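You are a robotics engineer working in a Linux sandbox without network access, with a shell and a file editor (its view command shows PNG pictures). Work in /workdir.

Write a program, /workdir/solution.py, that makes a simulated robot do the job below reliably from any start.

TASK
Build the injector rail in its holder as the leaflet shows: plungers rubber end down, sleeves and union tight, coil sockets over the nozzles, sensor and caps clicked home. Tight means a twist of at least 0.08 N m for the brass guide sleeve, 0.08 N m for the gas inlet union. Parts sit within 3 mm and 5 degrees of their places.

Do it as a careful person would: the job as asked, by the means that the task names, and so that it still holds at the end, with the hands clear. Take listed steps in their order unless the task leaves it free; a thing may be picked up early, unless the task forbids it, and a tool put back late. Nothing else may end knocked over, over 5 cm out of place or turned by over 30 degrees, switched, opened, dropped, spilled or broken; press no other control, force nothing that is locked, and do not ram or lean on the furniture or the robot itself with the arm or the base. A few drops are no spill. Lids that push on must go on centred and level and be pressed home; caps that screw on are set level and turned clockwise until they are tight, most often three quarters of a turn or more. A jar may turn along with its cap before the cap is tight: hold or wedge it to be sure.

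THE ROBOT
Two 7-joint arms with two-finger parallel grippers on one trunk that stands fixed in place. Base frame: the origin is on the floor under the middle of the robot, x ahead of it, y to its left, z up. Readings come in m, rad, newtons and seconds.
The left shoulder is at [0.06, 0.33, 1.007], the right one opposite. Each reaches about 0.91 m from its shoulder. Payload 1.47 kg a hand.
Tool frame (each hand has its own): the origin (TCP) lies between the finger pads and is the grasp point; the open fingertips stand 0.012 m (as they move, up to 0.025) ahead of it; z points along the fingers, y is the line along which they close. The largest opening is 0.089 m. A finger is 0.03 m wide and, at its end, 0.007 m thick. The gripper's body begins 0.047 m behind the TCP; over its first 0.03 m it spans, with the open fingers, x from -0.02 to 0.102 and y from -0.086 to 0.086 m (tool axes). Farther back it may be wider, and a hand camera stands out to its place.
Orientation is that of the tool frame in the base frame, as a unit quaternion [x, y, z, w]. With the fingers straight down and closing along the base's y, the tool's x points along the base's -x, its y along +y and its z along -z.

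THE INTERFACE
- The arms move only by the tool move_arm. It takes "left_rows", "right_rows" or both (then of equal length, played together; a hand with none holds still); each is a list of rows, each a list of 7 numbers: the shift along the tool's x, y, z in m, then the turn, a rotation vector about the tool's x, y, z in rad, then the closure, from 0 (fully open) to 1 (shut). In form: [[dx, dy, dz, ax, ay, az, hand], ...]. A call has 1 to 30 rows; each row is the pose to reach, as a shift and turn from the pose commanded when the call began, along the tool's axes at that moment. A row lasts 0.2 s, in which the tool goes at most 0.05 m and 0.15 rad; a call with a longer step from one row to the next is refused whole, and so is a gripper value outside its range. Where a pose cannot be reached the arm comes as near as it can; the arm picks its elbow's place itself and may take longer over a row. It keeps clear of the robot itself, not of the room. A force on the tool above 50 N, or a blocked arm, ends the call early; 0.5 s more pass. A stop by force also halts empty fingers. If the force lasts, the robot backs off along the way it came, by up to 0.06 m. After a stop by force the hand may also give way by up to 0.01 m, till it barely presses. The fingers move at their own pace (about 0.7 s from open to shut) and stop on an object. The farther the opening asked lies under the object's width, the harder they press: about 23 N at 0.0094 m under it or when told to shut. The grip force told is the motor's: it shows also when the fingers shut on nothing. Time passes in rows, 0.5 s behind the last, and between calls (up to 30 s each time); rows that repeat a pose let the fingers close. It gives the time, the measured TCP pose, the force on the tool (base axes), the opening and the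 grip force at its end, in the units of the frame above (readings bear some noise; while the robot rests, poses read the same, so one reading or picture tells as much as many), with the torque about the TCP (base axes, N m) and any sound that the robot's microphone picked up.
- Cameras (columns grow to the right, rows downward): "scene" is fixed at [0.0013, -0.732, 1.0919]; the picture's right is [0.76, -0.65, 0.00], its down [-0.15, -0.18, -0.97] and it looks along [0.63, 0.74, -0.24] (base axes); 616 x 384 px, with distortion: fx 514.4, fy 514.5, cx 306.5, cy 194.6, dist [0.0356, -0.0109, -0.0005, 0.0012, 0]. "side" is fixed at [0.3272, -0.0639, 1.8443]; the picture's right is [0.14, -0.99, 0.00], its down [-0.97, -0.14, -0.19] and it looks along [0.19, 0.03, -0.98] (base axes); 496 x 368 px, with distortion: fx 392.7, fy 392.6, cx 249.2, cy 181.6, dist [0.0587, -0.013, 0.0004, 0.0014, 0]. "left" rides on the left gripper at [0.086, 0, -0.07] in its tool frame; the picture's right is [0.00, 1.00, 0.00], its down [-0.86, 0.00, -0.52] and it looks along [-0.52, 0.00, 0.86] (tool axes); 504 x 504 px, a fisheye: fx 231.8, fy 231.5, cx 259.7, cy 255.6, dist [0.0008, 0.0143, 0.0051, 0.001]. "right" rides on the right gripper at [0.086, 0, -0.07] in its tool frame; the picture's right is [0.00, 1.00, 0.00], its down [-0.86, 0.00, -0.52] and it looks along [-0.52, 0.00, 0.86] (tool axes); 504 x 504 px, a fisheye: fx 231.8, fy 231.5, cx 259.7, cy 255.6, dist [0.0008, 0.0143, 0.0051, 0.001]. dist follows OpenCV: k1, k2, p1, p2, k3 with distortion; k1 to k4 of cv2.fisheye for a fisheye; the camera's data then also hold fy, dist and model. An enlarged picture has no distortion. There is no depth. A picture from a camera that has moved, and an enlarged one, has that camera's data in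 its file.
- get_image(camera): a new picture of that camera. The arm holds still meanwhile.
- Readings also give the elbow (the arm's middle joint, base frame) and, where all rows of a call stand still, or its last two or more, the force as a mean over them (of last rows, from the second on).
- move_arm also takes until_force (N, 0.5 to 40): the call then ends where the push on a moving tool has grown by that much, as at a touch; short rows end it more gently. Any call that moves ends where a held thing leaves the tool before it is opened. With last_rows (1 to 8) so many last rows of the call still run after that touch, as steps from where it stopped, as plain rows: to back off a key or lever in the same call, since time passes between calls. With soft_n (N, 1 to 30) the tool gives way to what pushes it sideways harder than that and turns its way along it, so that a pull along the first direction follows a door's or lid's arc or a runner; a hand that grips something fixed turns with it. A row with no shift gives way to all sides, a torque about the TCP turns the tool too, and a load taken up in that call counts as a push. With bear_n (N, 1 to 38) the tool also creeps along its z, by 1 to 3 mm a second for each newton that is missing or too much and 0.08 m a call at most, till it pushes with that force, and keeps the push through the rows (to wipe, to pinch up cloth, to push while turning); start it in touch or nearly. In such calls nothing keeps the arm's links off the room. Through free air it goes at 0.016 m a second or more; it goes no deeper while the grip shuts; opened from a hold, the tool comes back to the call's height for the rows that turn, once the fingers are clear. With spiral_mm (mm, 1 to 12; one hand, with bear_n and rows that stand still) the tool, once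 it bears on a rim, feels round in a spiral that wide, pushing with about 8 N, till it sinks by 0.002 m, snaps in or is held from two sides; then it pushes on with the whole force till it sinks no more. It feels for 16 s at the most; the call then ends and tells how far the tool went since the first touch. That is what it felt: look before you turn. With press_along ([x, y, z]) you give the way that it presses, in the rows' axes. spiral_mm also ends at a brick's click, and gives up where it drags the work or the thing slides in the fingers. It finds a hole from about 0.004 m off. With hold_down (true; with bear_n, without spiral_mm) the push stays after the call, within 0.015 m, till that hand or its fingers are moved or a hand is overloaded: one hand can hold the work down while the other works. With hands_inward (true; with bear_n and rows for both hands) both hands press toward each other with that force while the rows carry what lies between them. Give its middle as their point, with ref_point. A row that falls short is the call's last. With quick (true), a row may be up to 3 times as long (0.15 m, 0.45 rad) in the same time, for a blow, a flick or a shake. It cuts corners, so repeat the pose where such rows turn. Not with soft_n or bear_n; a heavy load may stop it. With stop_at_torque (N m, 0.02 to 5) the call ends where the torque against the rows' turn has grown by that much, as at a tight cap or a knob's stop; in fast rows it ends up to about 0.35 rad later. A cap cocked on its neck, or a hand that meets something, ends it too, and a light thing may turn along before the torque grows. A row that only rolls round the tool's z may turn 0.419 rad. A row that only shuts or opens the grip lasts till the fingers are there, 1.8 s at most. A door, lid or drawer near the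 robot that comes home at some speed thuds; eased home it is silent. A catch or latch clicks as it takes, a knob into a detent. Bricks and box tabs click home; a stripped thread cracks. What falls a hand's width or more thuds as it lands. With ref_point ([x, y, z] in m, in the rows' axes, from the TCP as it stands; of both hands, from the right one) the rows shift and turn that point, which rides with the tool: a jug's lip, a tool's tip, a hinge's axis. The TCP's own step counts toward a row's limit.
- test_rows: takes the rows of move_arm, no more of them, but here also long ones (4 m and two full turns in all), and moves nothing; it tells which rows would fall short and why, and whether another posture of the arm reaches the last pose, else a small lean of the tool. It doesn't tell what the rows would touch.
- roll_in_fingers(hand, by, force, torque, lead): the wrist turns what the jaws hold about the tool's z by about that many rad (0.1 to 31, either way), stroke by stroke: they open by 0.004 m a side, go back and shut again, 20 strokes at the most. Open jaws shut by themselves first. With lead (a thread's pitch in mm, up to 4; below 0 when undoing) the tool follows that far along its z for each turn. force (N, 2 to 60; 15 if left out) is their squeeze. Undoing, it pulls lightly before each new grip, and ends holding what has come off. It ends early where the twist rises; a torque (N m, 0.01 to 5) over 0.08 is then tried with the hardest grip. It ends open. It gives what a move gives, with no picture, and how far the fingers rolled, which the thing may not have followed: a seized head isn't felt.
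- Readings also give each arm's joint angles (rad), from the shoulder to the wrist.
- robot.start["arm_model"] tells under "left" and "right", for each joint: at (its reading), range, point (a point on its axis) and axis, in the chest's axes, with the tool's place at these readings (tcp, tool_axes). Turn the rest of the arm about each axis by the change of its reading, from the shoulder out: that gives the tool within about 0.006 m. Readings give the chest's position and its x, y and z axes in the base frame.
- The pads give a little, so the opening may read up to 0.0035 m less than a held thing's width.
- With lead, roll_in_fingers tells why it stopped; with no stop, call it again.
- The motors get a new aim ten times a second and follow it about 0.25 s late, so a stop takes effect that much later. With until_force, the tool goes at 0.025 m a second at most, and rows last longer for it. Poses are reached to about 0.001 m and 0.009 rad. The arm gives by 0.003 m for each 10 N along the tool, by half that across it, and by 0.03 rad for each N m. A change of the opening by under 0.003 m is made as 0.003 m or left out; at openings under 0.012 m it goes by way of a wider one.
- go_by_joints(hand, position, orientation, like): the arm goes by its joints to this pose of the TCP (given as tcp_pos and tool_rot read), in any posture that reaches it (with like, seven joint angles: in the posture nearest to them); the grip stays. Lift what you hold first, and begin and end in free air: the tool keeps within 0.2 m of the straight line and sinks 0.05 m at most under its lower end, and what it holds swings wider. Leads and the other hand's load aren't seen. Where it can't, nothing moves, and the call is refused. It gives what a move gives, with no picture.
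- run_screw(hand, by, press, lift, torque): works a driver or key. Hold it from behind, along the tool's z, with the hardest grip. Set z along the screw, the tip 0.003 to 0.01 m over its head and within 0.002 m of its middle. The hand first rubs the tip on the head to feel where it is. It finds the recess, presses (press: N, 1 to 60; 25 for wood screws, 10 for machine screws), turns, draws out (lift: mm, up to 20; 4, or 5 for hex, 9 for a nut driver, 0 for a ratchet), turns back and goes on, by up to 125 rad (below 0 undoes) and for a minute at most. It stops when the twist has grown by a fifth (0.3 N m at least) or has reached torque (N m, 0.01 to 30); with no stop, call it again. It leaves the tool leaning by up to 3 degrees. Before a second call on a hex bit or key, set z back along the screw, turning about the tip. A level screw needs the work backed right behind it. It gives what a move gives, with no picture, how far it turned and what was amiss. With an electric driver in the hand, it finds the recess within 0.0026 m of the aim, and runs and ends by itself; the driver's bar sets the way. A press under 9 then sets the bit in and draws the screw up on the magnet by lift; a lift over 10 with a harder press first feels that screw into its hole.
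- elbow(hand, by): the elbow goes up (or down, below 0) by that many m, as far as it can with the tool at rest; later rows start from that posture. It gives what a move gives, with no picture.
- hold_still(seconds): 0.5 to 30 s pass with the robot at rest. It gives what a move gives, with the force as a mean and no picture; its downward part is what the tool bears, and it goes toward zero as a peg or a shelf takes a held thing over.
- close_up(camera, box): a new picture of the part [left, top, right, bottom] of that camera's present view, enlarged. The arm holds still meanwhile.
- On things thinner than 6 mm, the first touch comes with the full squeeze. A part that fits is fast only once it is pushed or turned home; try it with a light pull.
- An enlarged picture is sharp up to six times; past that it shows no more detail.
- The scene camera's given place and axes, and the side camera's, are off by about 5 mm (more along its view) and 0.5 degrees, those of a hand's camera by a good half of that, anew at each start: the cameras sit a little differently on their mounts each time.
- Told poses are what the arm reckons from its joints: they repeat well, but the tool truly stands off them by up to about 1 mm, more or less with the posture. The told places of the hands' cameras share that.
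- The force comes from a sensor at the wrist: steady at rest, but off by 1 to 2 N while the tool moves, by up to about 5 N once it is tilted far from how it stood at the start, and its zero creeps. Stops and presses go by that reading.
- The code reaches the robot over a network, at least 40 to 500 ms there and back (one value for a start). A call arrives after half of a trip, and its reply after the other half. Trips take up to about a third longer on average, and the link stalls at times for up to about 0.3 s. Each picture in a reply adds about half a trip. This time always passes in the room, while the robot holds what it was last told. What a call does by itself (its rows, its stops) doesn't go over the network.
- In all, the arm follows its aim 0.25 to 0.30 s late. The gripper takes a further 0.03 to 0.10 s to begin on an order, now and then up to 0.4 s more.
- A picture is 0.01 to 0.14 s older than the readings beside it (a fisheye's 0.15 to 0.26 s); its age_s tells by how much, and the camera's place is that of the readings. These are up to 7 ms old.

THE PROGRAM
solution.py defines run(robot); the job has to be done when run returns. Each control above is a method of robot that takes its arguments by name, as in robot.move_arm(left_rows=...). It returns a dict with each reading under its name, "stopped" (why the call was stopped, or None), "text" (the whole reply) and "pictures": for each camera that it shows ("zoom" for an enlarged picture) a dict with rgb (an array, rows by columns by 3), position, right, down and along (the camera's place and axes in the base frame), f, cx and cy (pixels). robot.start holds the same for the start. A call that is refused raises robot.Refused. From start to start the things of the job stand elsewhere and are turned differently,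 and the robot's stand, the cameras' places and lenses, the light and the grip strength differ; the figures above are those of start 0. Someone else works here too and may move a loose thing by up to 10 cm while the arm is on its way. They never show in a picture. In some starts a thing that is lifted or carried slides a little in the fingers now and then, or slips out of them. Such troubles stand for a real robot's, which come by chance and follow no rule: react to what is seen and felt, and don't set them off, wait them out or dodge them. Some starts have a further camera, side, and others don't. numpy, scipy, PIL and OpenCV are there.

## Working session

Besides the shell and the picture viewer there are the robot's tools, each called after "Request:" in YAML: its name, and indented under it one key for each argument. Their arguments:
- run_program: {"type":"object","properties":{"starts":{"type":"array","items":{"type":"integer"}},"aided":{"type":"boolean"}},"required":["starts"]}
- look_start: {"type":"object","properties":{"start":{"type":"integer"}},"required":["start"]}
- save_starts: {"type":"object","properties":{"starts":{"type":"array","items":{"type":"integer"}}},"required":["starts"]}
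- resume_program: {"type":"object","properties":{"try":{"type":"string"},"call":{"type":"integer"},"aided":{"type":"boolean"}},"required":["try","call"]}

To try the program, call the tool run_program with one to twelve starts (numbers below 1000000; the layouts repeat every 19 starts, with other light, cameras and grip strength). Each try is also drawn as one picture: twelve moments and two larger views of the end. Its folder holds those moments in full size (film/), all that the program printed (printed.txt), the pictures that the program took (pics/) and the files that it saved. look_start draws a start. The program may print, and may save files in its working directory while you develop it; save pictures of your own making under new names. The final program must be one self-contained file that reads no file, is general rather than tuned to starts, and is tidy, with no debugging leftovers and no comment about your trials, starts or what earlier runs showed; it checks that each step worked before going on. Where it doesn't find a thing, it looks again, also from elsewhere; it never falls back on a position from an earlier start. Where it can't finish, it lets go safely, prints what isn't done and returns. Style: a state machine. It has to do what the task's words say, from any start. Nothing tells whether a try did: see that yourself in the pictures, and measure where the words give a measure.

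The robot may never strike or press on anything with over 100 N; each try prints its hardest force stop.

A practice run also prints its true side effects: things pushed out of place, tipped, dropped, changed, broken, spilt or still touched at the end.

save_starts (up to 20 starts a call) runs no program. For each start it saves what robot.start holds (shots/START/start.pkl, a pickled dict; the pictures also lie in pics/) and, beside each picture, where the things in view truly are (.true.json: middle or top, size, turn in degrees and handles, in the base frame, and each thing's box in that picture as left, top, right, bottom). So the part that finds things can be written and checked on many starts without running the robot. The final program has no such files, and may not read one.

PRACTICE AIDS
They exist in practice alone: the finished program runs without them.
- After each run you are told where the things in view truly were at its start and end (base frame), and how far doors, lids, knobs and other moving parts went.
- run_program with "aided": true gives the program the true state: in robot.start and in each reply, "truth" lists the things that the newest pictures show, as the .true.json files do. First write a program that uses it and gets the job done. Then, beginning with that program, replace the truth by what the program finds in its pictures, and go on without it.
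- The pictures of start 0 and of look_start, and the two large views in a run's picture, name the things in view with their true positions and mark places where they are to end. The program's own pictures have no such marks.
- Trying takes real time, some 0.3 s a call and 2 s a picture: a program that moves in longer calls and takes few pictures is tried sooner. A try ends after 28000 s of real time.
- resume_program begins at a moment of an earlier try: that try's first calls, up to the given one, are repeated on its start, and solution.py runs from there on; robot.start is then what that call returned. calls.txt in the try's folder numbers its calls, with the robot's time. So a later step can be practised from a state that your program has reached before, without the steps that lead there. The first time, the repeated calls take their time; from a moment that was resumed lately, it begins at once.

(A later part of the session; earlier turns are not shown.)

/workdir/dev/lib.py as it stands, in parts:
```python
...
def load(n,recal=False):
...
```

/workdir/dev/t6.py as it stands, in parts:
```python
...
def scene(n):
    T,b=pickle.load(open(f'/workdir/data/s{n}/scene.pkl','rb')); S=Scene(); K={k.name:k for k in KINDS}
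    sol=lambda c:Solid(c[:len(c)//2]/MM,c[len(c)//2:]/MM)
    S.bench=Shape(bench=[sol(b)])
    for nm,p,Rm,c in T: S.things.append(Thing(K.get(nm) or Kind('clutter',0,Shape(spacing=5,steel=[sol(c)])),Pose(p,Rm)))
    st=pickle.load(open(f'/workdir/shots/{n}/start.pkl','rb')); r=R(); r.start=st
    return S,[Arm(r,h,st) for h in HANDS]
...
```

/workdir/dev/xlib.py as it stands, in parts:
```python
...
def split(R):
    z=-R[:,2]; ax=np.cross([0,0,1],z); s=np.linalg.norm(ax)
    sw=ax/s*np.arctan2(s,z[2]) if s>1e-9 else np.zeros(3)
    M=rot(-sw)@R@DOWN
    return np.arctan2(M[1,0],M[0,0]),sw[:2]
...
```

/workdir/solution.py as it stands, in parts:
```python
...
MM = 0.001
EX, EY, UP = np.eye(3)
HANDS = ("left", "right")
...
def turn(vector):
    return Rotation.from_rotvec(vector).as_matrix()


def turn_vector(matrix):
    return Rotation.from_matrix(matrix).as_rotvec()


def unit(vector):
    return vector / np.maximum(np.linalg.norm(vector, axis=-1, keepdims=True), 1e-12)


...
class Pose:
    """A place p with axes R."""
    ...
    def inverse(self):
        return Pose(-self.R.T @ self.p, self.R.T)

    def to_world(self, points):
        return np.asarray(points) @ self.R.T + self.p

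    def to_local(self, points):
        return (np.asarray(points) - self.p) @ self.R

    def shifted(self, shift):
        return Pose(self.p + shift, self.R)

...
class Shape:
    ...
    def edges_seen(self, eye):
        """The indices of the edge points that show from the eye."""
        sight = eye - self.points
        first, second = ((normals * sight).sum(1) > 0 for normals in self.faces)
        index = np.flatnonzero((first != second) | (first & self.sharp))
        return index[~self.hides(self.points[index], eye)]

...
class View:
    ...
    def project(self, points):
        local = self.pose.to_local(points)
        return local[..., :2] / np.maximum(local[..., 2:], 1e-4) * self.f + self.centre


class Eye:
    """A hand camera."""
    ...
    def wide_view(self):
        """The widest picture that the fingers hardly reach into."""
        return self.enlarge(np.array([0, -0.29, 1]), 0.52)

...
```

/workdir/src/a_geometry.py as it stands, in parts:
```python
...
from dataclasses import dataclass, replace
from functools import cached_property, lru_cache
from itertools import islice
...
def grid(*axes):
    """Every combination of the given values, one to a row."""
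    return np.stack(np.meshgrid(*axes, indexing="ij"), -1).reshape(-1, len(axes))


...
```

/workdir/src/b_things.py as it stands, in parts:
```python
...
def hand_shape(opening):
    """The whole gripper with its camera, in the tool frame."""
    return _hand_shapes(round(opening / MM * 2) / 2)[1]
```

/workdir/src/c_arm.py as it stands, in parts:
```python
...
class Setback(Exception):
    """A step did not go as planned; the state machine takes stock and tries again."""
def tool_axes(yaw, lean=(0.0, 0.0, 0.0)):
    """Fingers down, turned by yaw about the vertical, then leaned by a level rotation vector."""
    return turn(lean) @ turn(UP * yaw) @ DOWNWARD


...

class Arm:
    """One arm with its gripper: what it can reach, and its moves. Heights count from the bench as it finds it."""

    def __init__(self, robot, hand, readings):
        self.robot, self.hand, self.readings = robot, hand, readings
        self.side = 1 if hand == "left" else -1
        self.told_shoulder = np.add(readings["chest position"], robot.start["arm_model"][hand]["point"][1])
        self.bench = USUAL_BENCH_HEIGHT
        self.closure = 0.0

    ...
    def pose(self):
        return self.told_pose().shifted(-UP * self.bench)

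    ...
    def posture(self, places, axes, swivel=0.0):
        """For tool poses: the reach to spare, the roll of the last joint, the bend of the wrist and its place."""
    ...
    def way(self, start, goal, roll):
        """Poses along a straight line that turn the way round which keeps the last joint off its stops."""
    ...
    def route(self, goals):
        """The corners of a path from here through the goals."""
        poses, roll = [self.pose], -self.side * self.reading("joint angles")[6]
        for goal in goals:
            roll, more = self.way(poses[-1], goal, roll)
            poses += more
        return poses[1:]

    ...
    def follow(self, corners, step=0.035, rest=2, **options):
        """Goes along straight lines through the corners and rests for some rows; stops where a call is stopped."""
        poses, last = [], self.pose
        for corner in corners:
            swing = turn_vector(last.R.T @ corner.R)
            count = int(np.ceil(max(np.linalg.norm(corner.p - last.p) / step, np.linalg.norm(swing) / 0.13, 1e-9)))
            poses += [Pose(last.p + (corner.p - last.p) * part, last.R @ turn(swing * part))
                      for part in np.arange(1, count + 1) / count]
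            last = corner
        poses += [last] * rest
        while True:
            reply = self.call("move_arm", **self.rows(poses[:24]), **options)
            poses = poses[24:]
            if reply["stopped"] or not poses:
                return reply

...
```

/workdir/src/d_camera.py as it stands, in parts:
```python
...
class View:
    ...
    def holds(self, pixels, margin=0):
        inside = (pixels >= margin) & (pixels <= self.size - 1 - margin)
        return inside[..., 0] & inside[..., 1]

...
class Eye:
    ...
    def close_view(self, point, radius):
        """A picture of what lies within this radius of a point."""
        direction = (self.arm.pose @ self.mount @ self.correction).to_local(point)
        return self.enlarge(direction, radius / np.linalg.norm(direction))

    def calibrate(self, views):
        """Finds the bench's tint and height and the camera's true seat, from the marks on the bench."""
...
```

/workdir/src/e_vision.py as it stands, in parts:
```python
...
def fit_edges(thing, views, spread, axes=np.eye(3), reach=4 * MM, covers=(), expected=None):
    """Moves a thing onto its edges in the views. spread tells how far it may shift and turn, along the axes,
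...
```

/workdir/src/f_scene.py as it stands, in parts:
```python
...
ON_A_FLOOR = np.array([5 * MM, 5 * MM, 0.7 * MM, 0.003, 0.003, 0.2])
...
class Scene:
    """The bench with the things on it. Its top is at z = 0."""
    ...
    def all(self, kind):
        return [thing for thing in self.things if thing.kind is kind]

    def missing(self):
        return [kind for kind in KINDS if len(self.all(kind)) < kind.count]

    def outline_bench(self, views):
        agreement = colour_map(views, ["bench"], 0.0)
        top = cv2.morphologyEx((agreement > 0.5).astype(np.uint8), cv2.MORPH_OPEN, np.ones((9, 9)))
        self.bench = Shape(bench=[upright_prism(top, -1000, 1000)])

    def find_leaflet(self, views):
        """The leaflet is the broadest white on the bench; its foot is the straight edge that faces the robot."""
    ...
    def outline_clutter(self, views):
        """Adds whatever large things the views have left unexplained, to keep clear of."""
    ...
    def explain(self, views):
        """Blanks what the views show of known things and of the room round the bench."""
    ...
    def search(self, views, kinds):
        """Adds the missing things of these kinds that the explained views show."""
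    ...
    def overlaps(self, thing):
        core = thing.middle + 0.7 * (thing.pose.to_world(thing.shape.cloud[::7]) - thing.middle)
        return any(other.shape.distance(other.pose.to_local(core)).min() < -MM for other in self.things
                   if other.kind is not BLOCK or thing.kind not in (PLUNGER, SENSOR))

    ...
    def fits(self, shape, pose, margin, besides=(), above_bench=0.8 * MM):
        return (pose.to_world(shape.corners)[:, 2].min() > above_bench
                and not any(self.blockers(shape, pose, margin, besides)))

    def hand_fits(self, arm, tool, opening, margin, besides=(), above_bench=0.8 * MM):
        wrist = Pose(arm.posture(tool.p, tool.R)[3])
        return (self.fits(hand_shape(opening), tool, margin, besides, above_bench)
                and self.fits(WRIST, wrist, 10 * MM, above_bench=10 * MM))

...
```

```bash
cd /workdir; cat src/f_scene.py src/g_planner.py
```

```text
# ---------------------------------------------------------------- what is where

ON_A_FLOOR = np.array([5 * MM, 5 * MM, 0.7 * MM, 0.003, 0.003, 0.2])


def upright_prism(mask, z0, z1):
    """The convex outline of a mask over the bench, as a solid between two heights."""
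    hull = cv2.approxPolyDP(cv2.convexHull(cv2.findNonZero(mask.astype(np.uint8))), 2, True)[:, 0]
    return Solid(*(map_points(hull[:, 1], hull[:, 0]) / MM + UP * z for z in (z0, z1)))


class Scene:
    """The bench with the things on it. Its top is at z = 0."""

    def __init__(self):
        self.things = []
        self.bench = None

    def all(self, kind):
        return [thing for thing in self.things if thing.kind is kind]

    def missing(self):
        return [kind for kind in KINDS if len(self.all(kind)) < kind.count]

    def outline_bench(self, views):
        agreement = colour_map(views, ["bench"], 0.0)
        top = cv2.morphologyEx((agreement > 0.5).astype(np.uint8), cv2.MORPH_OPEN, np.ones((9, 9)))
        self.bench = Shape(bench=[upright_prism(top, -1000, 1000)])

    def find_leaflet(self, views):
        """The leaflet is the broadest white on the bench; its foot is the straight edge that faces the robot."""
        agreement = colour_map(views, ["steel"], 0.0)
        rows, columns = np.nonzero(agreement > 0.2)
        paper = np.zeros(agreement.shape, np.uint8)
        paper[rows, columns] = self.bench.distance(map_points(rows, columns)) < 0
        paper = cv2.morphologyEx(cv2.morphologyEx(paper, cv2.MORPH_CLOSE, np.ones((5, 5))), cv2.MORPH_OPEN, np.ones((5, 5)))
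        count, labels, sizes, _ = cv2.connectedComponentsWithStats(paper)
        if count < 2 or sizes[1:, cv2.CC_STAT_AREA].max() * MAP_PITCH ** 2 < 0.012:
            return
        paper = labels == 1 + np.argmax(sizes[1:, cv2.CC_STAT_AREA])
        rows = np.flatnonzero(paper.any(1))
        front = paper[rows].argmax(1)
        apart = len(rows) // 3
        slope = np.median((front[apart:] - front[:-apart]) / apart)
        offset = np.median(front - slope * rows)
        ends = rows[np.abs(front - slope * rows - offset) < 3][[0, -1]]
        right, left = map_points(ends, slope * ends + offset)
        guess = Thing(LEAFLET, Pose((left + right) / 2, turn(UP * heading(right - left))))
        self.add(fit_edges(guess, views, ON_A_FLOOR, reach=12 * MM)[0], views)

    def outline_clutter(self, views):
        """Adds whatever large things the views have left unexplained, to keep clear of."""
        agreement = colour_map(views, ["bench"], 10 * MM)
        other = cv2.morphologyEx((agreement < -0.2).astype(np.uint8), cv2.MORPH_CLOSE, np.ones((5, 5)))
        count, labels = cv2.connectedComponents(cv2.morphologyEx(other, cv2.MORPH_OPEN, np.ones((27, 27))))
        for label in range(1, count):
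            spread = other & cv2.dilate((labels == label).astype(np.uint8), np.ones((25, 25)))
            self.add(Thing(Kind("clutter", 0, Shape(spacing=5, steel=[upright_prism(spread, 0, 25)])), Pose()), views)

    def add(self, thing, views):
        self.things.append(thing)
        for view in views:
            view.explain(thing)

    def explain(self, views):
        """Blanks what the views show of known things and of the room round the bench."""
        for view in views:
            pixels = grid(*(np.arange(2, size, 4) for size in view.size[::-1]))[:, ::-1].astype(float)
            beyond = (self.bench.distance(view.on_bench(pixels)) > -4 * MM).reshape(-1, (view.size[0] + 1) // 4)
            view.likeness[:, cv2.resize(beyond.astype(np.uint8), tuple(view.size)) > 0] = 0
            for thing in self.things:
                view.explain(thing)

    def floor(self, kind, rest, spot):
        """The height on which a part would rest at a spot."""
        floors = [0.0]
        for thing in self.things if kind in SMALL_PARTS else ():
            x, y, _ = np.abs(thing.pose.to_local(spot)) / MM
            if thing.kind is BLOCK and x < 90 and y < 26:
                slim = kind in (PLUNGER, SENSOR) and abs(rest.axis[2]) > 0.9
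                in_hole = slim and np.hypot(np.subtract(BLOCK_HOLES, x), y).min() < 7
                floors.append(BLOCK_HOLE_FLOOR + 2 * (kind is SENSOR) if in_hole else BLOCK_HEIGHT)
            elif thing.kind is RAIL and x < 120 and y < 17:
                floors.append(round(thing.pose.p[2] / MM) + RAIL_HEIGHT)
            elif thing.kind is HOLDER and x < 150 and y < 31.2:
                floors.append(HOLDER_FLOOR)
        return max(floors) * MM

    @staticmethod
    def hints(kind, rest, views):
        """Spots at which the views show a kind's colours, at the height that they have in this rest."""
        points, normals, colours = kind.shape.skin
        top = normals @ rest.R[2] > 0.4
        points = rest.to_world(points[top])
        width = points[:, :2].std(0).mean() / MAP_PITCH
        spots = []
        for lift in (0, 9 * MM) if kind is PLUNGER and rest is kind.rests[0] else (0,):
            agreement = colour_map(views, set(colours[top]), points[:, 2].mean() + lift)
            smooth = cv2.GaussianBlur(np.maximum(agreement, 0), (0, 0), 0.6 * width)
            peaks = (smooth == cv2.dilate(smooth, np.ones((2 * int(width) + 3,) * 2))) & (smooth > 0.2)
            coloured = map_points(*np.nonzero(agreement > 0.5))
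            for spot in map_points(*np.nonzero(peaks))[np.argsort(-smooth[peaks])[:2 * kind.count + 2]]:
                for _ in range(0 if kind in SMALL_PARTS else 4):
                    spot = np.vstack([spot, coloured[np.linalg.norm(coloured - spot, axis=1) < kind.shape.radius]]).mean(0)
                if all(np.linalg.norm(spot - other) > 5 * MM for other in spots):
                    spots.append(spot)
        return spots

    def guesses(self, kind, views):
        """Poses in which a kind's colours fit the views, with how much they account for; the best first."""
        guesses = []
        for rest in kind.rests:
            for spot in self.hints(kind, rest, views):
                near = views_of(spot + rest.to_world(kind.shape.corners), views, 6 if kind in SMALL_PARTS else 12)
                around = np.c_[grid(*[(-7 * MM, 0, 7 * MM)] * 2), np.zeros(9)] + spot
                for floor in {self.floor(kind, rest, point) for point in around}:
                    total, agreement, pose = match_colours(kind, rest, spot + UP * floor, near)
                    if agreement > 0.2:
                        guesses.append((total, Thing(kind, pose), rest, floor, near))
        return sorted(guesses, key=lambda guess: -guess[0])

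    def finds(self, kind, views):
        """Fitted things of a kind, each with how sure it is; the surest first."""
        finds = []
        for total, guess, rest, floor, near in self.guesses(kind, views):
            if any(sureness > 0.3 and total < 0.75 * other_total and np.linalg.norm(other.middle - guess.middle) < 0.015
                   for sureness, other_total, other in finds):
                continue
            ways = 1 if kind.turned and abs(rest.axis[2]) > 0.9 else 4 if kind is COIL else 2
            for _ in range(ways):
                guess.pose = guess.pose.turned(turn(UP * 2 * np.pi / ways), guess.middle)
                thing, share = fit_edges(guess, near[:5], ON_A_FLOOR, reach=7 * MM + kind.shape.radius / 60,
                                         covers=self.things)
                agreement = colour_agreement(kind.shape, thing.pose, np.zeros((1, 3)), near)[1][0]
                if abs(self.floor(kind, rest, thing.middle) - floor) < MM:
                    finds.append((share * max(agreement, 0) ** 0.5, total, thing))
        return sorted(finds, key=lambda find: -find[0])

    def search(self, views, kinds):
        """Adds the missing things of these kinds that the explained views show."""
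        for kind in kinds:
            for sureness, _, thing in self.finds(kind, views) if len(self.all(kind)) < kind.count else ():
                if len(self.all(kind)) < kind.count and not self.overlaps(thing):
                    thing.score = sureness
                    self.add(thing, views)
                elif not self.overlaps(thing): self.rejects.append((kind.name,thing.middle,sureness))

    def overlaps(self, thing):
        core = thing.middle + 0.7 * (thing.pose.to_world(thing.shape.cloud[::7]) - thing.middle)
        return any(other.shape.distance(other.pose.to_local(core)).min() < -MM for other in self.things
                   if other.kind is not BLOCK or thing.kind not in (PLUNGER, SENSOR))

    def blockers(self, shape, pose, margin, besides=()):
        """The things that come within a margin of a shape at this pose."""
        corners = pose.to_world(shape.corners)
        low, high = corners.min(0) - margin, corners.max(0) + margin
        for thing in self.things:
            if thing not in besides and np.linalg.norm(thing.middle - np.clip(thing.middle, low, high)) < thing.shape.radius:
                points = thing.pose.to_world(thing.shape.cloud)
                points = points[((points > low) & (points < high)).all(1)]
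                if len(points) and shape.distance(pose.to_local(points)).min() < margin:
                    yield thing

    def fits(self, shape, pose, margin, besides=(), above_bench=0.8 * MM):
        return (pose.to_world(shape.corners)[:, 2].min() > above_bench
                and not any(self.blockers(shape, pose, margin, besides)))

    def hand_fits(self, arm, tool, opening, margin, besides=(), above_bench=0.8 * MM):
        wrist = Pose(arm.posture(tool.p, tool.R)[3])
        return (self.fits(hand_shape(opening), tool, margin, besides, above_bench)
                and self.fits(WRIST, wrist, 10 * MM, above_bench=10 * MM))

    def free_spots(self, besides):
        """Spots on the near part of the bench, each with the room that there is round it."""
        spots = grid(np.arange(0.3, 0.7, 0.02), np.arange(-0.5, 0.51, 0.02), [0.0])
        room = -self.bench.distance(spots)
        for thing in self.things:
            if thing not in besides:
                points = thing.pose.to_world(thing.shape.cloud[::9])[:, :2]
                room = np.minimum(room, cKDTree(points).query(spots[:, :2])[0])
        return spots, room


# ---------------------------------------------------------------- planning how to move a part

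LEANS = np.radians([0, 10, -10, 20, -20, 25, -25, 30, -30, 35, -35, 40, -40, 45, 50, 55, 60, 65])
PAD_HALF_WIDTH, BITE = 15 * MM, 6 * MM
HAND_MARGIN = 1.8 * MM
UPRIGHT = np.radians(10)


@dataclass
class Grip:
    """A way to hold a part: which of its jaws, with the tool at this yaw, leaning with the camera up (or down)."""
    arm: Arm
    jaws: int
    yaw: float
    lean: float
    opening: float = 0.0
    cost: float = 0.0

    def width(self, thing):
        return thing.kind.jaws[self.jaws][1]

    def tool(self, thing):
        """Puts the pads' lowest corner under the middle of the jaws, and turns the yaw to suit the thing."""
        closing, width, middle = thing.kind.jaws[self.jaws]
        yaw = min(grip_yaws(thing, closing, self.yaw), key=lambda yaw: -np.cos(yaw - self.yaw), default=self.yaw)
        contact = thing.pose.to_world(middle)
        drop = np.clip(contact[2] - max(thing.bottom, 0) - 2.4 * MM, 2 * MM, BITE)
        slope, side = np.tan(abs(self.lean)) + 1e-6, 1 if self.lean >= 0 else -1
        aside = (min(drop / slope, 2 * PAD_HALF_WIDTH) - drop * slope) / 2
        axes = tool_axes(yaw) @ turn(EY * self.lean)
        corner = (-side * PAD_HALF_WIDTH, 0, finger_tip(width) - MM)
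        return Pose(contact - UP * drop + side * level(yaw) * aside - axes @ corner, axes)


@dataclass
class Transfer:
    """Takes a thing with a grip and brings it to a goal: its seat, or a spot on the bench on the way there."""
    thing: Thing
    grip: Grip
    goal: Pose
    tool_at_goal: Pose
    seat: object = None


def grip_yaws(thing, closing, first=0.0):
    """The yaws of the tool at which the fingers close level along a direction of the thing."""
    if closing is None and abs(thing.pose.axis[2]) > 0.8:
        return first + np.arange(24) * np.pi / 12
    if closing is None:
        return heading(thing.pose.axis) + np.array([0, np.pi])
    direction = thing.pose.R @ closing
    return heading(direction) + np.array([-0.5, 0.5]) * np.pi if abs(direction[2]) < 0.25 else np.array([])


def quarter_turns_left(thing):
    return int(np.ceil((thing.tilt - UPRIGHT) / np.radians(115)))


class Planner:
    """Finds the first transfer of the shortest chain of them that gets a part to its seat."""

    def __init__(self, scene, arms):
        self.scene, self.arms = scene, arms
        self.banned = []
        self.moving = self.spots = self.room = None

    def begin(self, thing):
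        self.moving = thing
        self.spots, self.room = self.scene.free_spots([thing])

    def is_banned(self, arm, tool):
        return any(arm is other and np.linalg.norm(tool.p - pose.p) < 0.02
                   and np.linalg.norm(turn_vector(tool.R.T @ pose.R)) < 0.3 for other, pose in self.banned)

    def opening_for(self, grip, thing, tool):
        """How wide the fingers can be round a thing, coming from above; None if there is no room."""
        width = grip.width(thing)
        local = (tool.inverse() @ thing.pose).to_world(thing.shape.cloud)
        if self.is_banned(grip.arm, tool) or hand_shape(width + 3 * MM).distance(local).min() < 0.7 * MM:
            return None
        for play in (14 * MM, 8 * MM, 4.5 * MM):
            if all(self.scene.hand_fits(grip.arm, tool.shifted(UP * lift), opening, HAND_MARGIN, [self.moving])
                   for lift, opening in ((0, width + play), (0, width), (15 * MM, width + play))):
                return width + play
        return None

    def grips(self, thing, suits):
        """The suitable grips that the arms reach and have room for, the easiest first."""
        grips = [Grip(arm, jaws, yaw, lean) for jaws, (closing, _, _) in enumerate(thing.kind.jaws)
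                 for yaw in grip_yaws(thing, closing) for lean in LEANS for arm in self.arms
                 if np.linalg.norm(thing.middle - arm.shoulder) < 0.93]
        grips = [(grip, grip.tool(thing)) for grip in grips if suits(grip)]
        for arm in self.arms:
            own = [(grip, tool) for grip, tool in grips if grip.arm is arm]
            if own:
                strains = arm.strain(np.array([tool.p for _, tool in own]), np.array([tool.R for _, tool in own]))
                for (grip, tool), strain in zip(own, strains):
                    across = (thing.kind.jaws[grip.jaws][0] is UP) + 0.1 * grip.jaws
                    grip.cost = (strain + 0.6 * abs(grip.lean) + across + np.linalg.norm(tool.p - arm.pose.p)
                                 + 0.05 * np.linalg.norm(turn_vector(tool.R.T @ arm.pose.R)))
        tight = []
        for grip, tool in sorted((pair for pair in grips if pair[0].cost < np.inf), key=lambda pair: pair[0].cost):
            grip.opening = self.opening_for(grip, thing, tool)
            if grip.opening and grip.opening < grip.width(thing) + 7 * MM:
                tight.append((grip, tool))
            elif grip.opening:
                yield grip, tool
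        yield from tight

    def to_seat(self, thing, seat):
        """A transfer straight to the seat, with the fingers pointing down."""
        if thing.tilt > UPRIGHT:
            return None
        failed = set()
        for grip, tool in self.grips(thing, lambda grip: grip.lean == 0 and grip.jaws == 0 and grip.arm not in failed):
            if grip.arm in failed:
                continue
            held = tool.inverse() @ thing.pose
            spins = np.arange(24) * np.pi / 12 if thing.kind.turned else [0]
            goals = [seat.pose @ Pose(R=turn(UP * spin)) for spin in spins]
            tools = [goal @ held.inverse() for goal in goals]
            costs = grip.arm.strain(np.array([each.p for each in tools]), np.array([each.R for each in tools]))
            costs += [0.1 * np.linalg.norm(turn_vector(each.R.T @ tool.R)) for each in tools]
            for i in np.argsort(costs)[:np.isfinite(costs).sum()]:
                if (not self.is_banned(grip.arm, tools[i])
                        and self.scene.hand_fits(grip.arm, tools[i], grip.width(thing) + 6 * MM, MM, [self.moving])):
                    return Transfer(thing, grip, goals[i], tools[i], seat)
            if thing.kind.turned:
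                failed.add(grip.arm)
        return None

    def raised(self, thing, tool):
        """The turns about the closing direction that bring a held thing a quarter turn nearer to upright."""
        if abs(tool.R[:, 1] @ thing.pose.axis) > 0.2:
            return []
        if quarter_turns_left(thing) > 1:
            return [turn(tool.R[:, 1] * side * np.pi / 2) for side in (1, -1)]
        return [shortest_turn(thing.pose.axis, UP)]

    def put_downs(self, thing, grip, tool, swing, near):
        """For each yaw, a transfer to the best free spot, with the thing swung; the easiest first."""
        thing_there = Thing(thing.kind, thing.pose.turned(swing, thing.middle))
        shift = -thing_there.middle * (1, 1, 0) - UP * thing_there.bottom
        pose, tool = thing_there.pose.shifted(shift), tool.turned(swing, thing.middle).shifted(shift)
        lowest = tool.to_world(hand_shape(grip.width(thing)).corners)[:, 2].min()
        fall = max(0.0, 1.2 * MM - lowest)
        if fall > {CAP: 10 * MM, COIL: 4 * MM}.get(thing.kind, 0.3 * MM) or -tool.axis[2] < np.cos(LEANS[-1] + 0.03):
            return []
        roomy = self.room > thing.shape.radius + 25 * MM
        spots = self.spots[roomy] + UP * fall
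        detour = (2 * np.linalg.norm(spots - near, axis=1) + 0.7 * np.linalg.norm(spots - thing.middle, axis=1)
                  - 8 * np.minimum(self.room[roomy] - thing.shape.radius, 0.06))
        options = []
        for yaw in np.arange(-6, 6) * np.pi / 6:
            spin = turn(UP * yaw)
            costs = detour + 0.08 * abs(yaw) + grip.arm.strain(spots + spin @ tool.p, spin @ tool.R)
            order = np.argsort(costs)[:np.isfinite(costs).sum()]
            if len(order):
                options.append((costs[order[0]], [Pose(spots[i], spin) for i in order[:40:4]]))
        for _, places in sorted(options, key=lambda option: option[0]):
            for place in places:
                if (not self.is_banned(grip.arm, place @ tool) and self.scene.hand_fits(
                        grip.arm, place @ tool, grip.width(thing) + 14 * MM, 8 * MM, [self.moving])):
                    yield Transfer(thing, grip, place @ pose, place @ tool)
                    break

    def relays(self, thing, near, raising):
        """Transfers to other spots on the bench that raise the thing, or that keep its tilt."""
        def suits(grip):
            return not raising or abs(grip.lean) > np.radians(22)

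        served = {arm: 0 for arm in self.arms}
        for grip, tool in self.grips(thing, suits):
            for swing in (self.raised(thing, tool) if raising else [np.eye(3)]) if served[grip.arm] < 1 else ():
                for transfer in islice(self.put_downs(thing, grip, tool, swing, near), 3 if thing.tilt < UPRIGHT else 12):
                    served[grip.arm] += 1
                    yield transfer
            if all(served.values()):
                return

    def plan(self, thing, seat, relays):
        """The first transfer of a chain that has so many relays, or None."""
        if relays == 0:
            return self.to_seat(thing, seat)
        turns = quarter_turns_left(thing)
        near = np.array([min(seat.pose.p[0] - 0.13, 0.47), 0.7 * seat.pose.p[1], 0])
        for raising in [True] * (0 < turns <= relays) + [False] * (turns < relays):
            for transfer in self.relays(thing, near, raising):
                if self.plan(Thing(thing.kind, transfer.goal), seat, relays - 1):
                    return transfer
        return None
```

```bash
cd /workdir; cat dev/lib.py dev/survey_x.py dev/t6.py dev/t4.py; ls runs | tail -5; cat runs/031*/calls.txt 2>/dev/null | head -20; ls start0/pics
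```

```text
import sys,os,glob,pickle,time,json
os.environ['OMP_NUM_THREADS']='1'; os.environ['OPENBLAS_NUM_THREADS']='1'
for f in sorted(glob.glob('/workdir/src/[a-y]_*.py')): exec(compile(open(f).read(),f,'exec'))
sys.path.insert(0,'/workdir/dev'); from mont import mont
np.set_printoptions(precision=2,suppress=True,linewidth=170)
class FakeArm:
    def __init__(s,st,h): s.hand=h; s.bench=0.74; s.width=0.0888; s.st=st
    def told_pose(s): return Pose(s.st[s.hand+'_tcp_pos'],Rotation.from_quat(s.st[s.hand+'_tool_rot']).as_matrix())
def load(n,recal=False):
    st=pickle.load(open(f'/workdir/shots/{n}/start.pkl','rb')); L=pickle.load(open(f'/workdir/data/s{n}/log.pkl','rb'))
    es={h:Eye(FakeArm(st,h),st['pictures'][h]) for h in HANDS}; V=[View(p,es[p['hand']]) for p in L]
    fn=f'/workdir/data/s{n}/cal2.pkl'
    if recal or not os.path.exists(fn):
        for h in HANDS: es[h].calibrate([v for v in V if v.eye is es[h]])
        pickle.dump({h:(e.correction.p,e.correction.R,e.arm.bench,e.bench_tint) for h,e in es.items()},open(fn,'wb'))
    for h,(p,R,b,t) in pickle.load(open(fn,'rb')).items(): es[h].correction=Pose(p,R); es[h].arm.bench=b; es[h].bench_tint=t
    for v in V: v.forget('pose','tool')
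    return V
def truth(n):
    T={}
    for f in glob.glob(f'/workdir/shots/{n}/pics/*.true.json'):
        for t in json.load(open(f))['things']: T[(t['name'],*t['centre'])]=t
    return list(T.values())
def bright(rgb): return (255*(rgb/255.)**0.7).astype(np.uint8)
def draw(v,things,scale=1,crop=None):
    im=cv2.resize(bright(v.rgb),None,fx=scale,fy=scale,interpolation=cv2.INTER_CUBIC)
    for t in things:
        P=t.pose.to_world(t.shape.edges_seen(t.pose.to_local(v.pose.p))[0])
        for u in (v.project(P)+0.5)*scale-0.5:
            if np.abs(u).max()<5000: cv2.circle(im,tuple(np.round(u*4).astype(int)),3,(255,0,255),-1,cv2.LINE_AA,2)
    return im

import pickle
SURVEY = [(0.40,0.12,1.02,0.5,0,0),(0.55,0.06,1.02,0.1,0,0),(0.62,0.12,1.02,0.3,0,-0.15),(0.68,0.32,1.02,0.4,0,-0.15),(0.64,0.44,1.02,0.9,0,0),
 (0.45,0.42,1.02,0.8,0,0),(0.46,0.42,0.98,1.9,0.35,0),(0.42,0.40,1.02,3.0,0,0),(0.55,0.42,1.02,4.4,0,0),(0.50,0.22,0.98,4.6,-0.35,0),(0.42,0.14,1.02,3.4,0,0),(0.45,0.25,0.98,2.0,0,0.3),(0.52,0.28,1.02,0.8,0,0)]
def run(robot):
    rd=dict(robot.start); arms={h:Arm(robot,h,rd) for h in HANDS}; eyes={h:Eye(arms[h],robot.start['pictures'][h]) for h in HANDS}
    log=[]
    def park(a): a.follow(a.route([Pose([0.3,0.52*a.side,1.06],tool_axes(1.3*a.side))]),0.045)
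    park(arms['right'])
    for h in HANDS:
        a=arms[h];s=a.side
        for x,y,z,yaw,lx,ly in SURVEY:
            g=Pose([x,y*s,z],tool_axes(yaw*s,[lx*s,ly,0]))
            r=a.follow(a.route([g]),0.045,rest=3)
            v=eyes[h].wide_view()
            p=dict(position=v.told.p,right=v.told.R[:,0],down=v.told.R[:,1],along=v.told.R[:,2],f=v.f,cx=v.centre[0],cy=v.centre[1],rgb=v.rgb,hand=h,tag='cal',tool=(a.pose.p,a.pose.R),width=a.width)
            log.append(p)
            e=np.linalg.norm(a.pose.p-g.p);er=np.linalg.norm(turn_vector(a.pose.R.T@g.R))
            if r['stopped'] or e>0.003 or er>0.02: print(h,x,y,r['stopped'],e,er,a.reading('joint angles'),a.posture(a.pose.p,a.pose.R))
        park(a)
    pickle.dump(log,open('log.pkl','wb'))
exec(open('/workdir/dev/lib.py').read())
class R: pass
def scene(n):
    T,b=pickle.load(open(f'/workdir/data/s{n}/scene.pkl','rb')); S=Scene(); K={k.name:k for k in KINDS}
    sol=lambda c:Solid(c[:len(c)//2]/MM,c[len(c)//2:]/MM)
    S.bench=Shape(bench=[sol(b)])
    for nm,p,Rm,c in T: S.things.append(Thing(K.get(nm) or Kind('clutter',0,Shape(spacing=5,steel=[sol(c)])),Pose(p,Rm)))
    st=pickle.load(open(f'/workdir/shots/{n}/start.pkl','rb')); r=R(); r.start=st
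    return S,[Arm(r,h,st) for h in HANDS]
class Seat:
    def __init__(s,pose): s.pose=pose
def go(n):
    S,arms=scene(n); P=Planner(S,arms); H=S.all(HOLDER)[0].pose; out=[]; t0=time.time()
    steps=[(RAIL,[0],8),(PLUNGER,STATIONS,22),(SLEEVE,STATIONS,32),(SENSOR,[SENSOR_PORT],28),(UNION,[UNION_PORT],32),(COIL,STATIONS,46),(CAP,STATIONS,77)]
    for kind,xs,z in steps:
        seats=[Seat(H@Pose(np.array([x,0,z])*MM)) for x in xs]; parts=S.all(kind); o=kind.name[:3]+':'
        while seats:
            tr=None
            for d in range(4):
                for th in parts:
                    P.begin(th)
                    for se in sorted(seats,key=lambda s:np.linalg.norm(s.pose.p-th.middle))[:1 if d else 4]:
                        tr=P.plan(th,se,d)
                        if tr: break
                    if tr: break
                if tr: break
            if not tr: o+=' FAIL'+str([p.middle for p in parts]); break
            g=tr.grip; tr.thing.pose=tr.goal
            o+=' '+g.arm.hand[0]+('' if tr.seat else '(%d,%d,%d)'%(g.jaws,round(np.degrees(g.lean)),round(np.degrees(angle_between(tr.tool_at_goal.axis,-UP)))))+('!' if g.opening<g.width(tr.thing)+.007 else '')
            if tr.seat: seats.remove(tr.seat); parts.remove(tr.thing); o+=';'
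        out.append(o)
    print(n,'t%.0f'%(time.time()-t0),' '.join(out))
for n in eval(sys.argv[1]): go(n)
exec(open('/workdir/dev/lib.py').read())
TN={'injector rail':RAIL,'injector plunger':PLUNGER,'injector coil':COIL,'brass guide sleeve':SLEEVE,'coil retaining cap':CAP}
def run(n,verbose):
    V=load(n); t=time.time(); S=Scene(); S.rejects=[]; S.outline_bench(V); S.find_leaflet(V); [setattr(x,'score',0) for x in S.things]; S.explain(V); S.search(V,KINDS[1:4]); S.outline_clutter(V); S.search(V,SMALL_PARTS); t=time.time()-t
    bad=[]
    for T in truth(n):
        k=TN[T['name']]; c=np.array(T['centre'])-[0,0,.74]; mid=lambda x:x.pose.to_world((x.shape.corners.min(0)+x.shape.corners.max(0))/2); th=min(S.all(k),key=lambda x:np.linalg.norm(mid(x)-c),default=None)
        if th is None: bad.append((k.name,'none')); continue
        e=np.linalg.norm(mid(th)-c)*1000; ey=0
        if k in(RAIL,COIL): ey=(np.degrees(heading(th.pose.R[:,0]))-T['yaw']+180)%360-180
        if k is SLEEVE: ey=(np.degrees(heading(th.pose.axis))-T['yaw']+180)%360-180
        if e>2.5 or abs(ey)>4: bad.append((k.name,c,round(float(e),1),round(ey)))
    print(n,'t %.0f'%t,[k.name for k in S.missing()],bad,end='')
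    for k in KINDS[1:]:
        sc=sorted([x.score for x in S.all(k)]); rj=[r for r in S.rejects if r[0]==k.name][:1]
        if sc: print(' %s %.2f%s'%(k.name[:3],sc[0],'(%.2f)'%rj[0][2] if rj else ''),end='')
    print()
    pickle.dump(([(x.kind.name,x.pose.p,x.pose.R,x.shape.corners) for x in S.things],S.bench.corners),open(f'/workdir/data/s{n}/scene.pkl','wb'))
    return V,S
if __name__=='__main__':
    ns=eval(sys.argv[1])
    for n in ns: V,S=run(n,len(ns)==1)
    if len(ns)==1: mont([draw(V[i],S.things) for i in (1,2,3,4,14,15,16,17)],4,size=480)
011_start13
011_start15
011_start16
011_start17
011_start18
000_left.json
000_left.png
000_right.json
000_right.png
000_scene.json
000_scene.png
000_side.json
000_side.png
```

View /workdir/start0/pics/000_side.png

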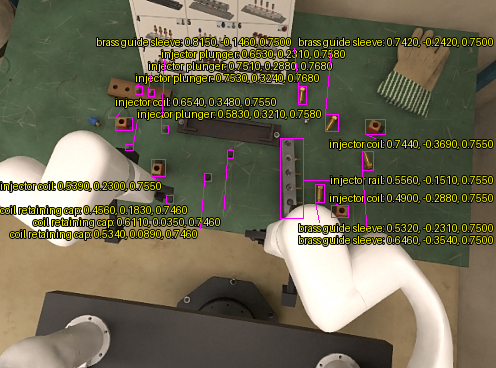

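```bash
cd /workdir; python - <<'E'
import json,glob
for n in range(19):
    T={}
    for f in glob.glob(f'shots/{n}/pics/*.true.json'):
        for t in json.load(open(f))['things']: T[(t['name'],*t['centre'])]=t
    print(n,sorted({k[3] for k in T if 'cap' in k[0] or 'rail' in k[0]}),end='; ')
print(); print(list(T.values())[0])
E
head -12 runs/011_start18/calls.txt; ls runs/011_start18; cat dev/mont.py; df -h /workdir | tail -1; du -sh runs data
```

```text
0 [0.746, 0.755]; 1 [0.746, 0.755]; 2 [0.746, 0.755]; 3 [0.746, 0.755]; 4 [0.746, 0.755]; 5 [0.746, 0.755]; 6 [0.746, 0.755]; 7 [0.746, 0.755]; 8 [0.746, 0.755]; 9 [0.746, 0.755]; 10 [0.746, 0.755]; 11 [0.746, 0.755]; 12 [0.746, 0.755]; 13 [0.746, 0.755]; 14 [0.746, 0.755]; 15 [0.746, 0.755]; 16 [0.746, 0.755]; 17 [0.746, 0.755]; 18 [0.746, 0.755]; 
{'name': 'injector rail', 'centre': [0.403, -0.028, 0.755], 'size': [0.24, 0.053, 0.03], 'yaw': -99.0, 'tilt': 0, 'foot_top_z': [0.74, 0.77], 'box': [87, 140, 226, 204]}
1 3.5 s move_arm
2 5.5 s move_arm
3 5.7 s close_up
4 7.8 s move_arm
5 7.9 s close_up
6 9.9 s move_arm
7 10.0 s close_up
8 12.3 s move_arm
9 12.5 s close_up
10 14.8 s move_arm
11 14.9 s close_up
12 17.3 s move_arm
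cal.pkl
cal2.pkl
calls.txt
film
film.png
log.pkl
pics
printed.txt
scene.pkl
solution.py
import sys,pickle,numpy as np,cv2
from PIL import Image
def mont(ims,cols=3,out='/workdir/pics/t.png',size=None):
    if size: ims=[cv2.resize(i,(size,int(size*i.shape[0]/i.shape[1])),interpolation=cv2.INTER_AREA) for i in ims]
    H=max(i.shape[0] for i in ims);W=max(i.shape[1] for i in ims)
    rows=(len(ims)+cols-1)//cols
    o=np.zeros((rows*H,cols*W,3),np.uint8)
    for k,i in enumerate(ims):
        if i.ndim==2: i=np.dstack([i]*3)
        o[k//cols*H:k//cols*H+i.shape[0],k%cols*W:k%cols*W+i.shape[1]]=i
    Image.fromarray(o).save(out)
if __name__=='__main__':
    L=pickle.load(open(sys.argv[1]+'/log.pkl','rb'))
    idx=eval(sys.argv[2]) if len(sys.argv)>2 else range(len(L))
    for i in idx: print(i,L[i]['tag'],L[i]['f'],L[i]['cx'],L[i]['cy'],L[i]['along'])
    mont([L[i]['rgb'] for i in idx],int(sys.argv[3]) if len(sys.argv)>3 else 3,size=int(sys.argv[4]) if len(sys.argv)>4 else None)
/dev/vda        252G  2.3G   79G   3% /
840M	runs
4.0K	data
```

```bash
cd /workdir; cat > src/h_hand.py <<'E'


# ---------------------------------------------------------------- what a hand can do

CRUISE_CLEARANCE, TRAVEL_MARGIN, STANDOFF = 0.115, 12 * MM, 35 * MM
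PARK = (0.3, 0.52, 0.32, 1.3)
# Where the left hand goes to see its half of the bench: x, y, z, yaw and the lean about x and y. The right mirrors it.
SURVEY = (
    (0.40, 0.12, 0.28, 0.5, 0, 0), (0.55, 0.06, 0.28, 0.1, 0, 0), (0.62, 0.12, 0.28, 0.3, 0, -0.15),
    (0.68, 0.32, 0.28, 0.4, 0, -0.15), (0.64, 0.44, 0.28, 0.9, 0, 0), (0.45, 0.42, 0.28, 0.8, 0, 0),
    (0.46, 0.42, 0.24, 1.9, 0.35, 0), (0.42, 0.40, 0.28, 3.0, 0, 0), (0.55, 0.42, 0.28, 4.4, 0, 0),
    (0.50, 0.22, 0.24, 4.6, -0.35, 0), (0.42, 0.14, 0.28, 3.4, 0, 0), (0.45, 0.25, 0.24, 2.0, 0, 0.3),
    (0.52, 0.28, 0.28, 0.8, 0, 0))


class Hand(Arm):
    """An arm at work in the scene, with its camera and what it holds."""

    def __init__(self, robot, hand, readings, scene):
        super().__init__(robot, hand, readings)
        self.scene, self.eye = scene, Eye(self, robot.start["pictures"][hand])
        self.load = self.hold = None

    def call(self, control, **arguments):
        reply = super().call(control, **arguments)
        if self.load:
            self.load.pose = self.pose @ self.hold
        return reply

    def go(self, *goals, step=0.045, rest=3):
        """Moves through free air and makes sure that it got there."""
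        reply = self.follow(self.route(goals), step, rest)
        miss = self.pose.inverse() @ goals[-1]
        if reply["stopped"] or np.linalg.norm(miss.p) > 4 * MM or np.linalg.norm(turn_vector(miss.R)) > 0.03:
            raise Setback(f"the {self.hand} hand did not get to its goal: {reply['stopped'] or 'out of reach'}")

    def raised(self, tool, extra=0.0):
        """The pose over a tool pose that clears all low things, drawn in as far as the arm needs it."""
        corners = hand_shape(self.width).corners
        if self.load:
            corners = np.vstack([corners, self.hold.to_world(self.load.shape.corners)])
        tool = tool.shifted(UP * max(0.0, CRUISE_CLEARANCE + extra - tool.to_world(corners)[:, 2].min()))
        while self.posture(tool.p, tool.R)[0] < 0.012:
            tool = tool.shifted(unit((self.shoulder - tool.p) * (1, 1, 0)) * 4 * MM)
        return tool

    def clears(self, tool):
        return (self.scene.hand_fits(self, tool, self.width, TRAVEL_MARGIN, [self.load]) and
                (not self.load or self.scene.fits(self.load.shape, tool @ self.hold, TRAVEL_MARGIN, [self.load])))

    def travel(self, goal):
        """Goes up, across and down to a goal, by way of the bench's near side where the leaflet is in the way."""
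        here = self.pose
        for drawn_in, extra in grid((0, 0.06, 0.15, 0.25), (0, 0.05)):
            ends = [self.raised(pose, extra) for pose in (here, goal)]
            middle = [end.shifted(-EX * np.clip(end.p[0] - 0.4, 0, drawn_in)) for end in ends] if drawn_in else []
            corners = [ends[0], *middle, ends[1]]
            poses = between(ends[0], self.route(corners)[1:], 0.025)
            if all(self.clears(pose) for pose in poses):
                return self.go(*corners, goal)
        raise Setback(f"the {self.hand} hand finds no free way")

    def park(self):
        x, y, z, yaw = PARK
        goal = Pose((x, y * self.side, z), tool_axes(yaw * self.side))
        if np.linalg.norm(self.pose.p - goal.p) > 0.01:
            self.travel(goal)

    def survey(self):
        views = []
        for x, y, z, yaw, lean_x, lean_y in SURVEY:
            self.go(Pose((x, y * self.side, z), tool_axes(yaw * self.side, (lean_x * self.side, lean_y, 0))))
            views.append(self.eye.wide_view())
        return views

    def look_at(self, thing, border=10 * MM):
        return self.eye.close_view(thing.middle, thing.shape.radius + border)

    def fit(self, thing, views, spread=ON_A_FLOOR, axes=np.eye(3), reach=5 * MM):
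        return fit_edges(thing, views, spread, axes, reach, [other for other in self.scene.things if other is not thing])

    def feel(self, goal, force, step=4 * MM):
        """Moves straight toward a goal until it touches something; tells how far it fell short."""
        self.follow([goal], step, rest=1, until_force=force)
        return float(np.linalg.norm(goal.p - self.pose.p))
E
python - <<'E'
s=open('/workdir/src/c_arm.py').read()
old=s[s.index("        poses, last = [], self.pose\n"):s.index("        while True:\n            reply = self.call(\"move_arm\"")]
s=s.replace(old,"        poses = between(self.pose, corners, step) + [corners[-1]] * rest\n")
s=s.replace('''class Arm:
''','''def between(start, corners, step):
    """Poses along straight lines from the start through the corners, a row's step apart."""
    poses = []
    for corner in corners:
        swing = turn_vector(start.R.T @ corner.R)
        count = int(np.ceil(max(np.linalg.norm(corner.p - start.p) / step, np.linalg.norm(swing) / 0.13, 1e-9)))
        poses += [Pose(start.p + (corner.p - start.p) * part, start.R @ turn(swing * part))
                  for part in np.arange(1, count + 1) / count]
        start = corner
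    return poses


class Arm:
''')
open('/workdir/src/c_arm.py','w').write(s)
s=open('/workdir/src/f_scene.py').read()
s=s.replace("""                    thing.score = sureness
""","").replace("""                elif not self.overlaps(thing): self.rejects.append((kind.name,thing.middle,sureness))
""","")
open('/workdir/src/f_scene.py','w').write(s)
E
cat > dev/pk.py <<'E'
import pickle,sys,types,os,io,time
_KN={id(k):k.name for k in KINDS}; _SN={id(k.shape):k.name for k in KINDS}; _K={k.name:k for k in KINDS}
def dump(obj,path):
    m=sys.modules.get(__name__)
    if m is None or getattr(m,'Pose',None) is not Pose:
        m=types.ModuleType(__name__); m.__dict__.update(globals()); sys.modules[__name__]=m
    class P(pickle.Pickler):
        def persistent_id(s,o):
            if id(o) in _KN: return 'K'+_KN[id(o)]
            if id(o) in _SN: return 'S'+_SN[id(o)]
            if type(o).__name__=='Counting': return 'R'
            if isinstance(o,dict) and 'rgb' in o and 'along' in o: return 'N'
            if o is UP: return 'U'
    with open(path,'wb') as f: P(f).dump(obj)
def undump(path,robot=None):
    class U(pickle.Unpickler):
        def persistent_load(s,i): return _K[i[1:]] if i[0]=='K' else _K[i[1:]].shape if i[0]=='S' else robot if i=='R' else UP if i=='U' else None
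        def find_class(s,mod,name):
            if not mod.startswith(('numpy','scipy','builtins','collections','_codecs','copyreg','functools')) and name.split('.')[0] in globals():
                o=globals()[name.split('.')[0]]
                for p in name.split('.')[1:]: o=getattr(o,p)
                return o
            return super().find_class(mod,name)
    return U(open(path,'rb')).load()
def bright(rgb): return (255*(rgb/255.)**0.7).astype(np.uint8)
def draw(v,things,scale=1):
    im=cv2.resize(bright(v.rgb),None,fx=scale,fy=scale,interpolation=cv2.INTER_CUBIC)
    for t in things:
        P=t.pose.to_world(t.shape.edges_seen(t.pose.to_local(v.pose.p))[0])
        for u in (v.project(P)+0.5)*scale-0.5:
            if np.abs(u).max()<5000: cv2.circle(im,tuple(int(a) for a in np.round(u*4)),3,(255,0,255),-1,cv2.LINE_AA,2)
    return im
E
cat > dev/harness.py <<'E'
np.set_printoptions(precision=2,suppress=True,linewidth=170)
class Counting:
    def __init__(s,robot,n=0): s.robot=robot; s.n=n; s.start=robot.start; s.Refused=robot.Refused; s.log=open('calls.log','a')
    def __getattr__(s,name):
        a=getattr(s.robot,name)
        def f(**k):
            s.n+=1; r=a(**k)
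            if name not in('close_up','get_image'): print(s.n,name,{q:(len(v) if q.endswith('rows') else v) for q,v in k.items()},'|',r['text'].replace('\n',' ; '),file=s.log,flush=True)
            return r
        return f
def said(r):
    t=[l for l in r['text'].split('\n') if not l.startswith(('left_','right_','chest','time'))]
    return ' '.join(t)
E
cat > dev/build.sh <<'E'
#!/bin/bash
# usage: build.sh [dev script]
cd /workdir
cat src/[a-y]_*.py > solution.py
if [ -n "$1" ]; then cat dev/pk.py dev/harness.py "$@" >> solution.py; fi
python -m py_compile solution.py && echo built $(wc -l < solution.py)
E
chmod +x dev/build.sh
python - <<'E'
s=open('/workdir/dev/lib.py').read()
s=s[:s.index('def bright')]+"exec(open('/workdir/dev/pk.py').read())\n"
open('/workdir/dev/lib.py','w').write(s)
E
cat > dev/x1.py <<'E'
def run(robot):
    robot=Counting(robot); rd=dict(robot.start); S=Scene(); S.bench=None
    L,R=hands=[Hand(robot,h,rd,S) for h in HANDS]; V=[]
    R.park()
    for h in hands:
        v=h.survey(); h.park(); h.eye.calibrate(v); V+=v
    S.outline_bench(V); S.find_leaflet(V); S.explain(V); S.search(V,KINDS[1:4]); S.outline_clutter(V); S.search(V,SMALL_PARTS)
    print(S.missing(),[h.bench for h in hands],robot.n)
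    dump((S,hands),'ck%d.pkl'%robot.n)
    print(robot.start.keys())
E
dev/build.sh dev/x1.py
```

```text
built 1367
```

Request:
run_program:
  starts: [0]

```text
start 0: the program ran to its end; ended at 103 s after 55 calls; force stops 0; side effects: none; picture: runs/012_start0/film.png
truly, at the start (base frame, m): injector rail middle [0.556, -0.151, 0.755], turned 10.0 degrees; injector plunger middle [0.583, 0.321, 0.758], turned 164.0 degrees; injector coil middle [0.654, 0.348, 0.755], turned 4.0 degrees; injector plunger middle [0.753, 0.324, 0.768], turned -93.0 degrees; injector coil middle [0.539, 0.23, 0.755], turned 92.0 degrees; injector plunger middle [0.751, 0.288, 0.768], turned -93.0 degrees; injector coil middle [0.744, -0.369, 0.755], turned -18.0 degrees; injector plunger middle [0.653, 0.231, 0.758], turned 112.0 degrees; injector coil middle [0.49, -0.288, 0.755], turned 179.0 degrees; brass guide sleeve middle [0.742, -0.242, 0.75], turned 157.0 degrees; coil retaining cap middle [0.456, 0.183, 0.746], turned -43.0 degrees; brass guide sleeve middle [0.532, -0.231, 0.75], turned -177.0 degrees; coil retaining cap middle [0.611, 0.035, 0.746], turned -103.0 degrees; brass guide sleeve middle [0.646, -0.354, 0.75], turned 20.0 degrees; coil retaining cap middle [0.534, 0.089, 0.746], turned 132.0 degrees; brass guide sleeve middle [0.815, -0.146, 0.75], turned 180.0 degrees
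truly, at the end (base frame, m): injector rail middle [0.556, -0.151, 0.755], turned 10.0 degrees; injector plunger middle [0.583, 0.321, 0.758], turned 164.0 degrees; injector coil middle [0.654, 0.348, 0.755], turned 4.0 degrees; injector plunger middle [0.753, 0.324, 0.768], turned -93.0 degrees; injector coil middle [0.539, 0.23, 0.755], turned 92.0 degrees; injector plunger middle [0.751, 0.288, 0.768], turned -93.0 degrees; injector coil middle [0.744, -0.369, 0.755], turned -18.0 degrees; injector plunger middle [0.653, 0.231, 0.758], turned 112.0 degrees; injector coil middle [0.49, -0.288, 0.755], turned 179.0 degrees; brass guide sleeve middle [0.742, -0.242, 0.75], turned 157.0 degrees; coil retaining cap middle [0.456, 0.183, 0.746], turned -43.0 degrees; brass guide sleeve middle [0.532, -0.231, 0.75], turned -177.0 degrees; coil retaining cap middle [0.611, 0.035, 0.746], turned -103.0 degrees; brass guide sleeve middle [0.646, -0.354, 0.75], turned 20.0 degrees; coil retaining cap middle [0.534, 0.089, 0.746], turned 132.0 degrees; brass guide sleeve middle [0.815, -0.146, 0.75], turned 180.0 degrees
[] [np.float64(0.7410811931576715), np.float64(0.7410807562607014)] 55
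dict_keys(['stopped', 'text', 'time', 'left_tcp_pos', 'left_tool_rot', 'left_wrist_force', 'left_wrist_torque', 'left_width', 'left_finger_force', 'left_joint angles', 'left_elbow', 'right_tcp_pos', 'right_tool_rot', 'right_wrist_force', 'right_wrist_torque', 'right_width', 'right_finger_force', 'right_joint angles', 'right_elbow', 'chest position', 'chest axes', 'pictures', 'arm_model'])
```

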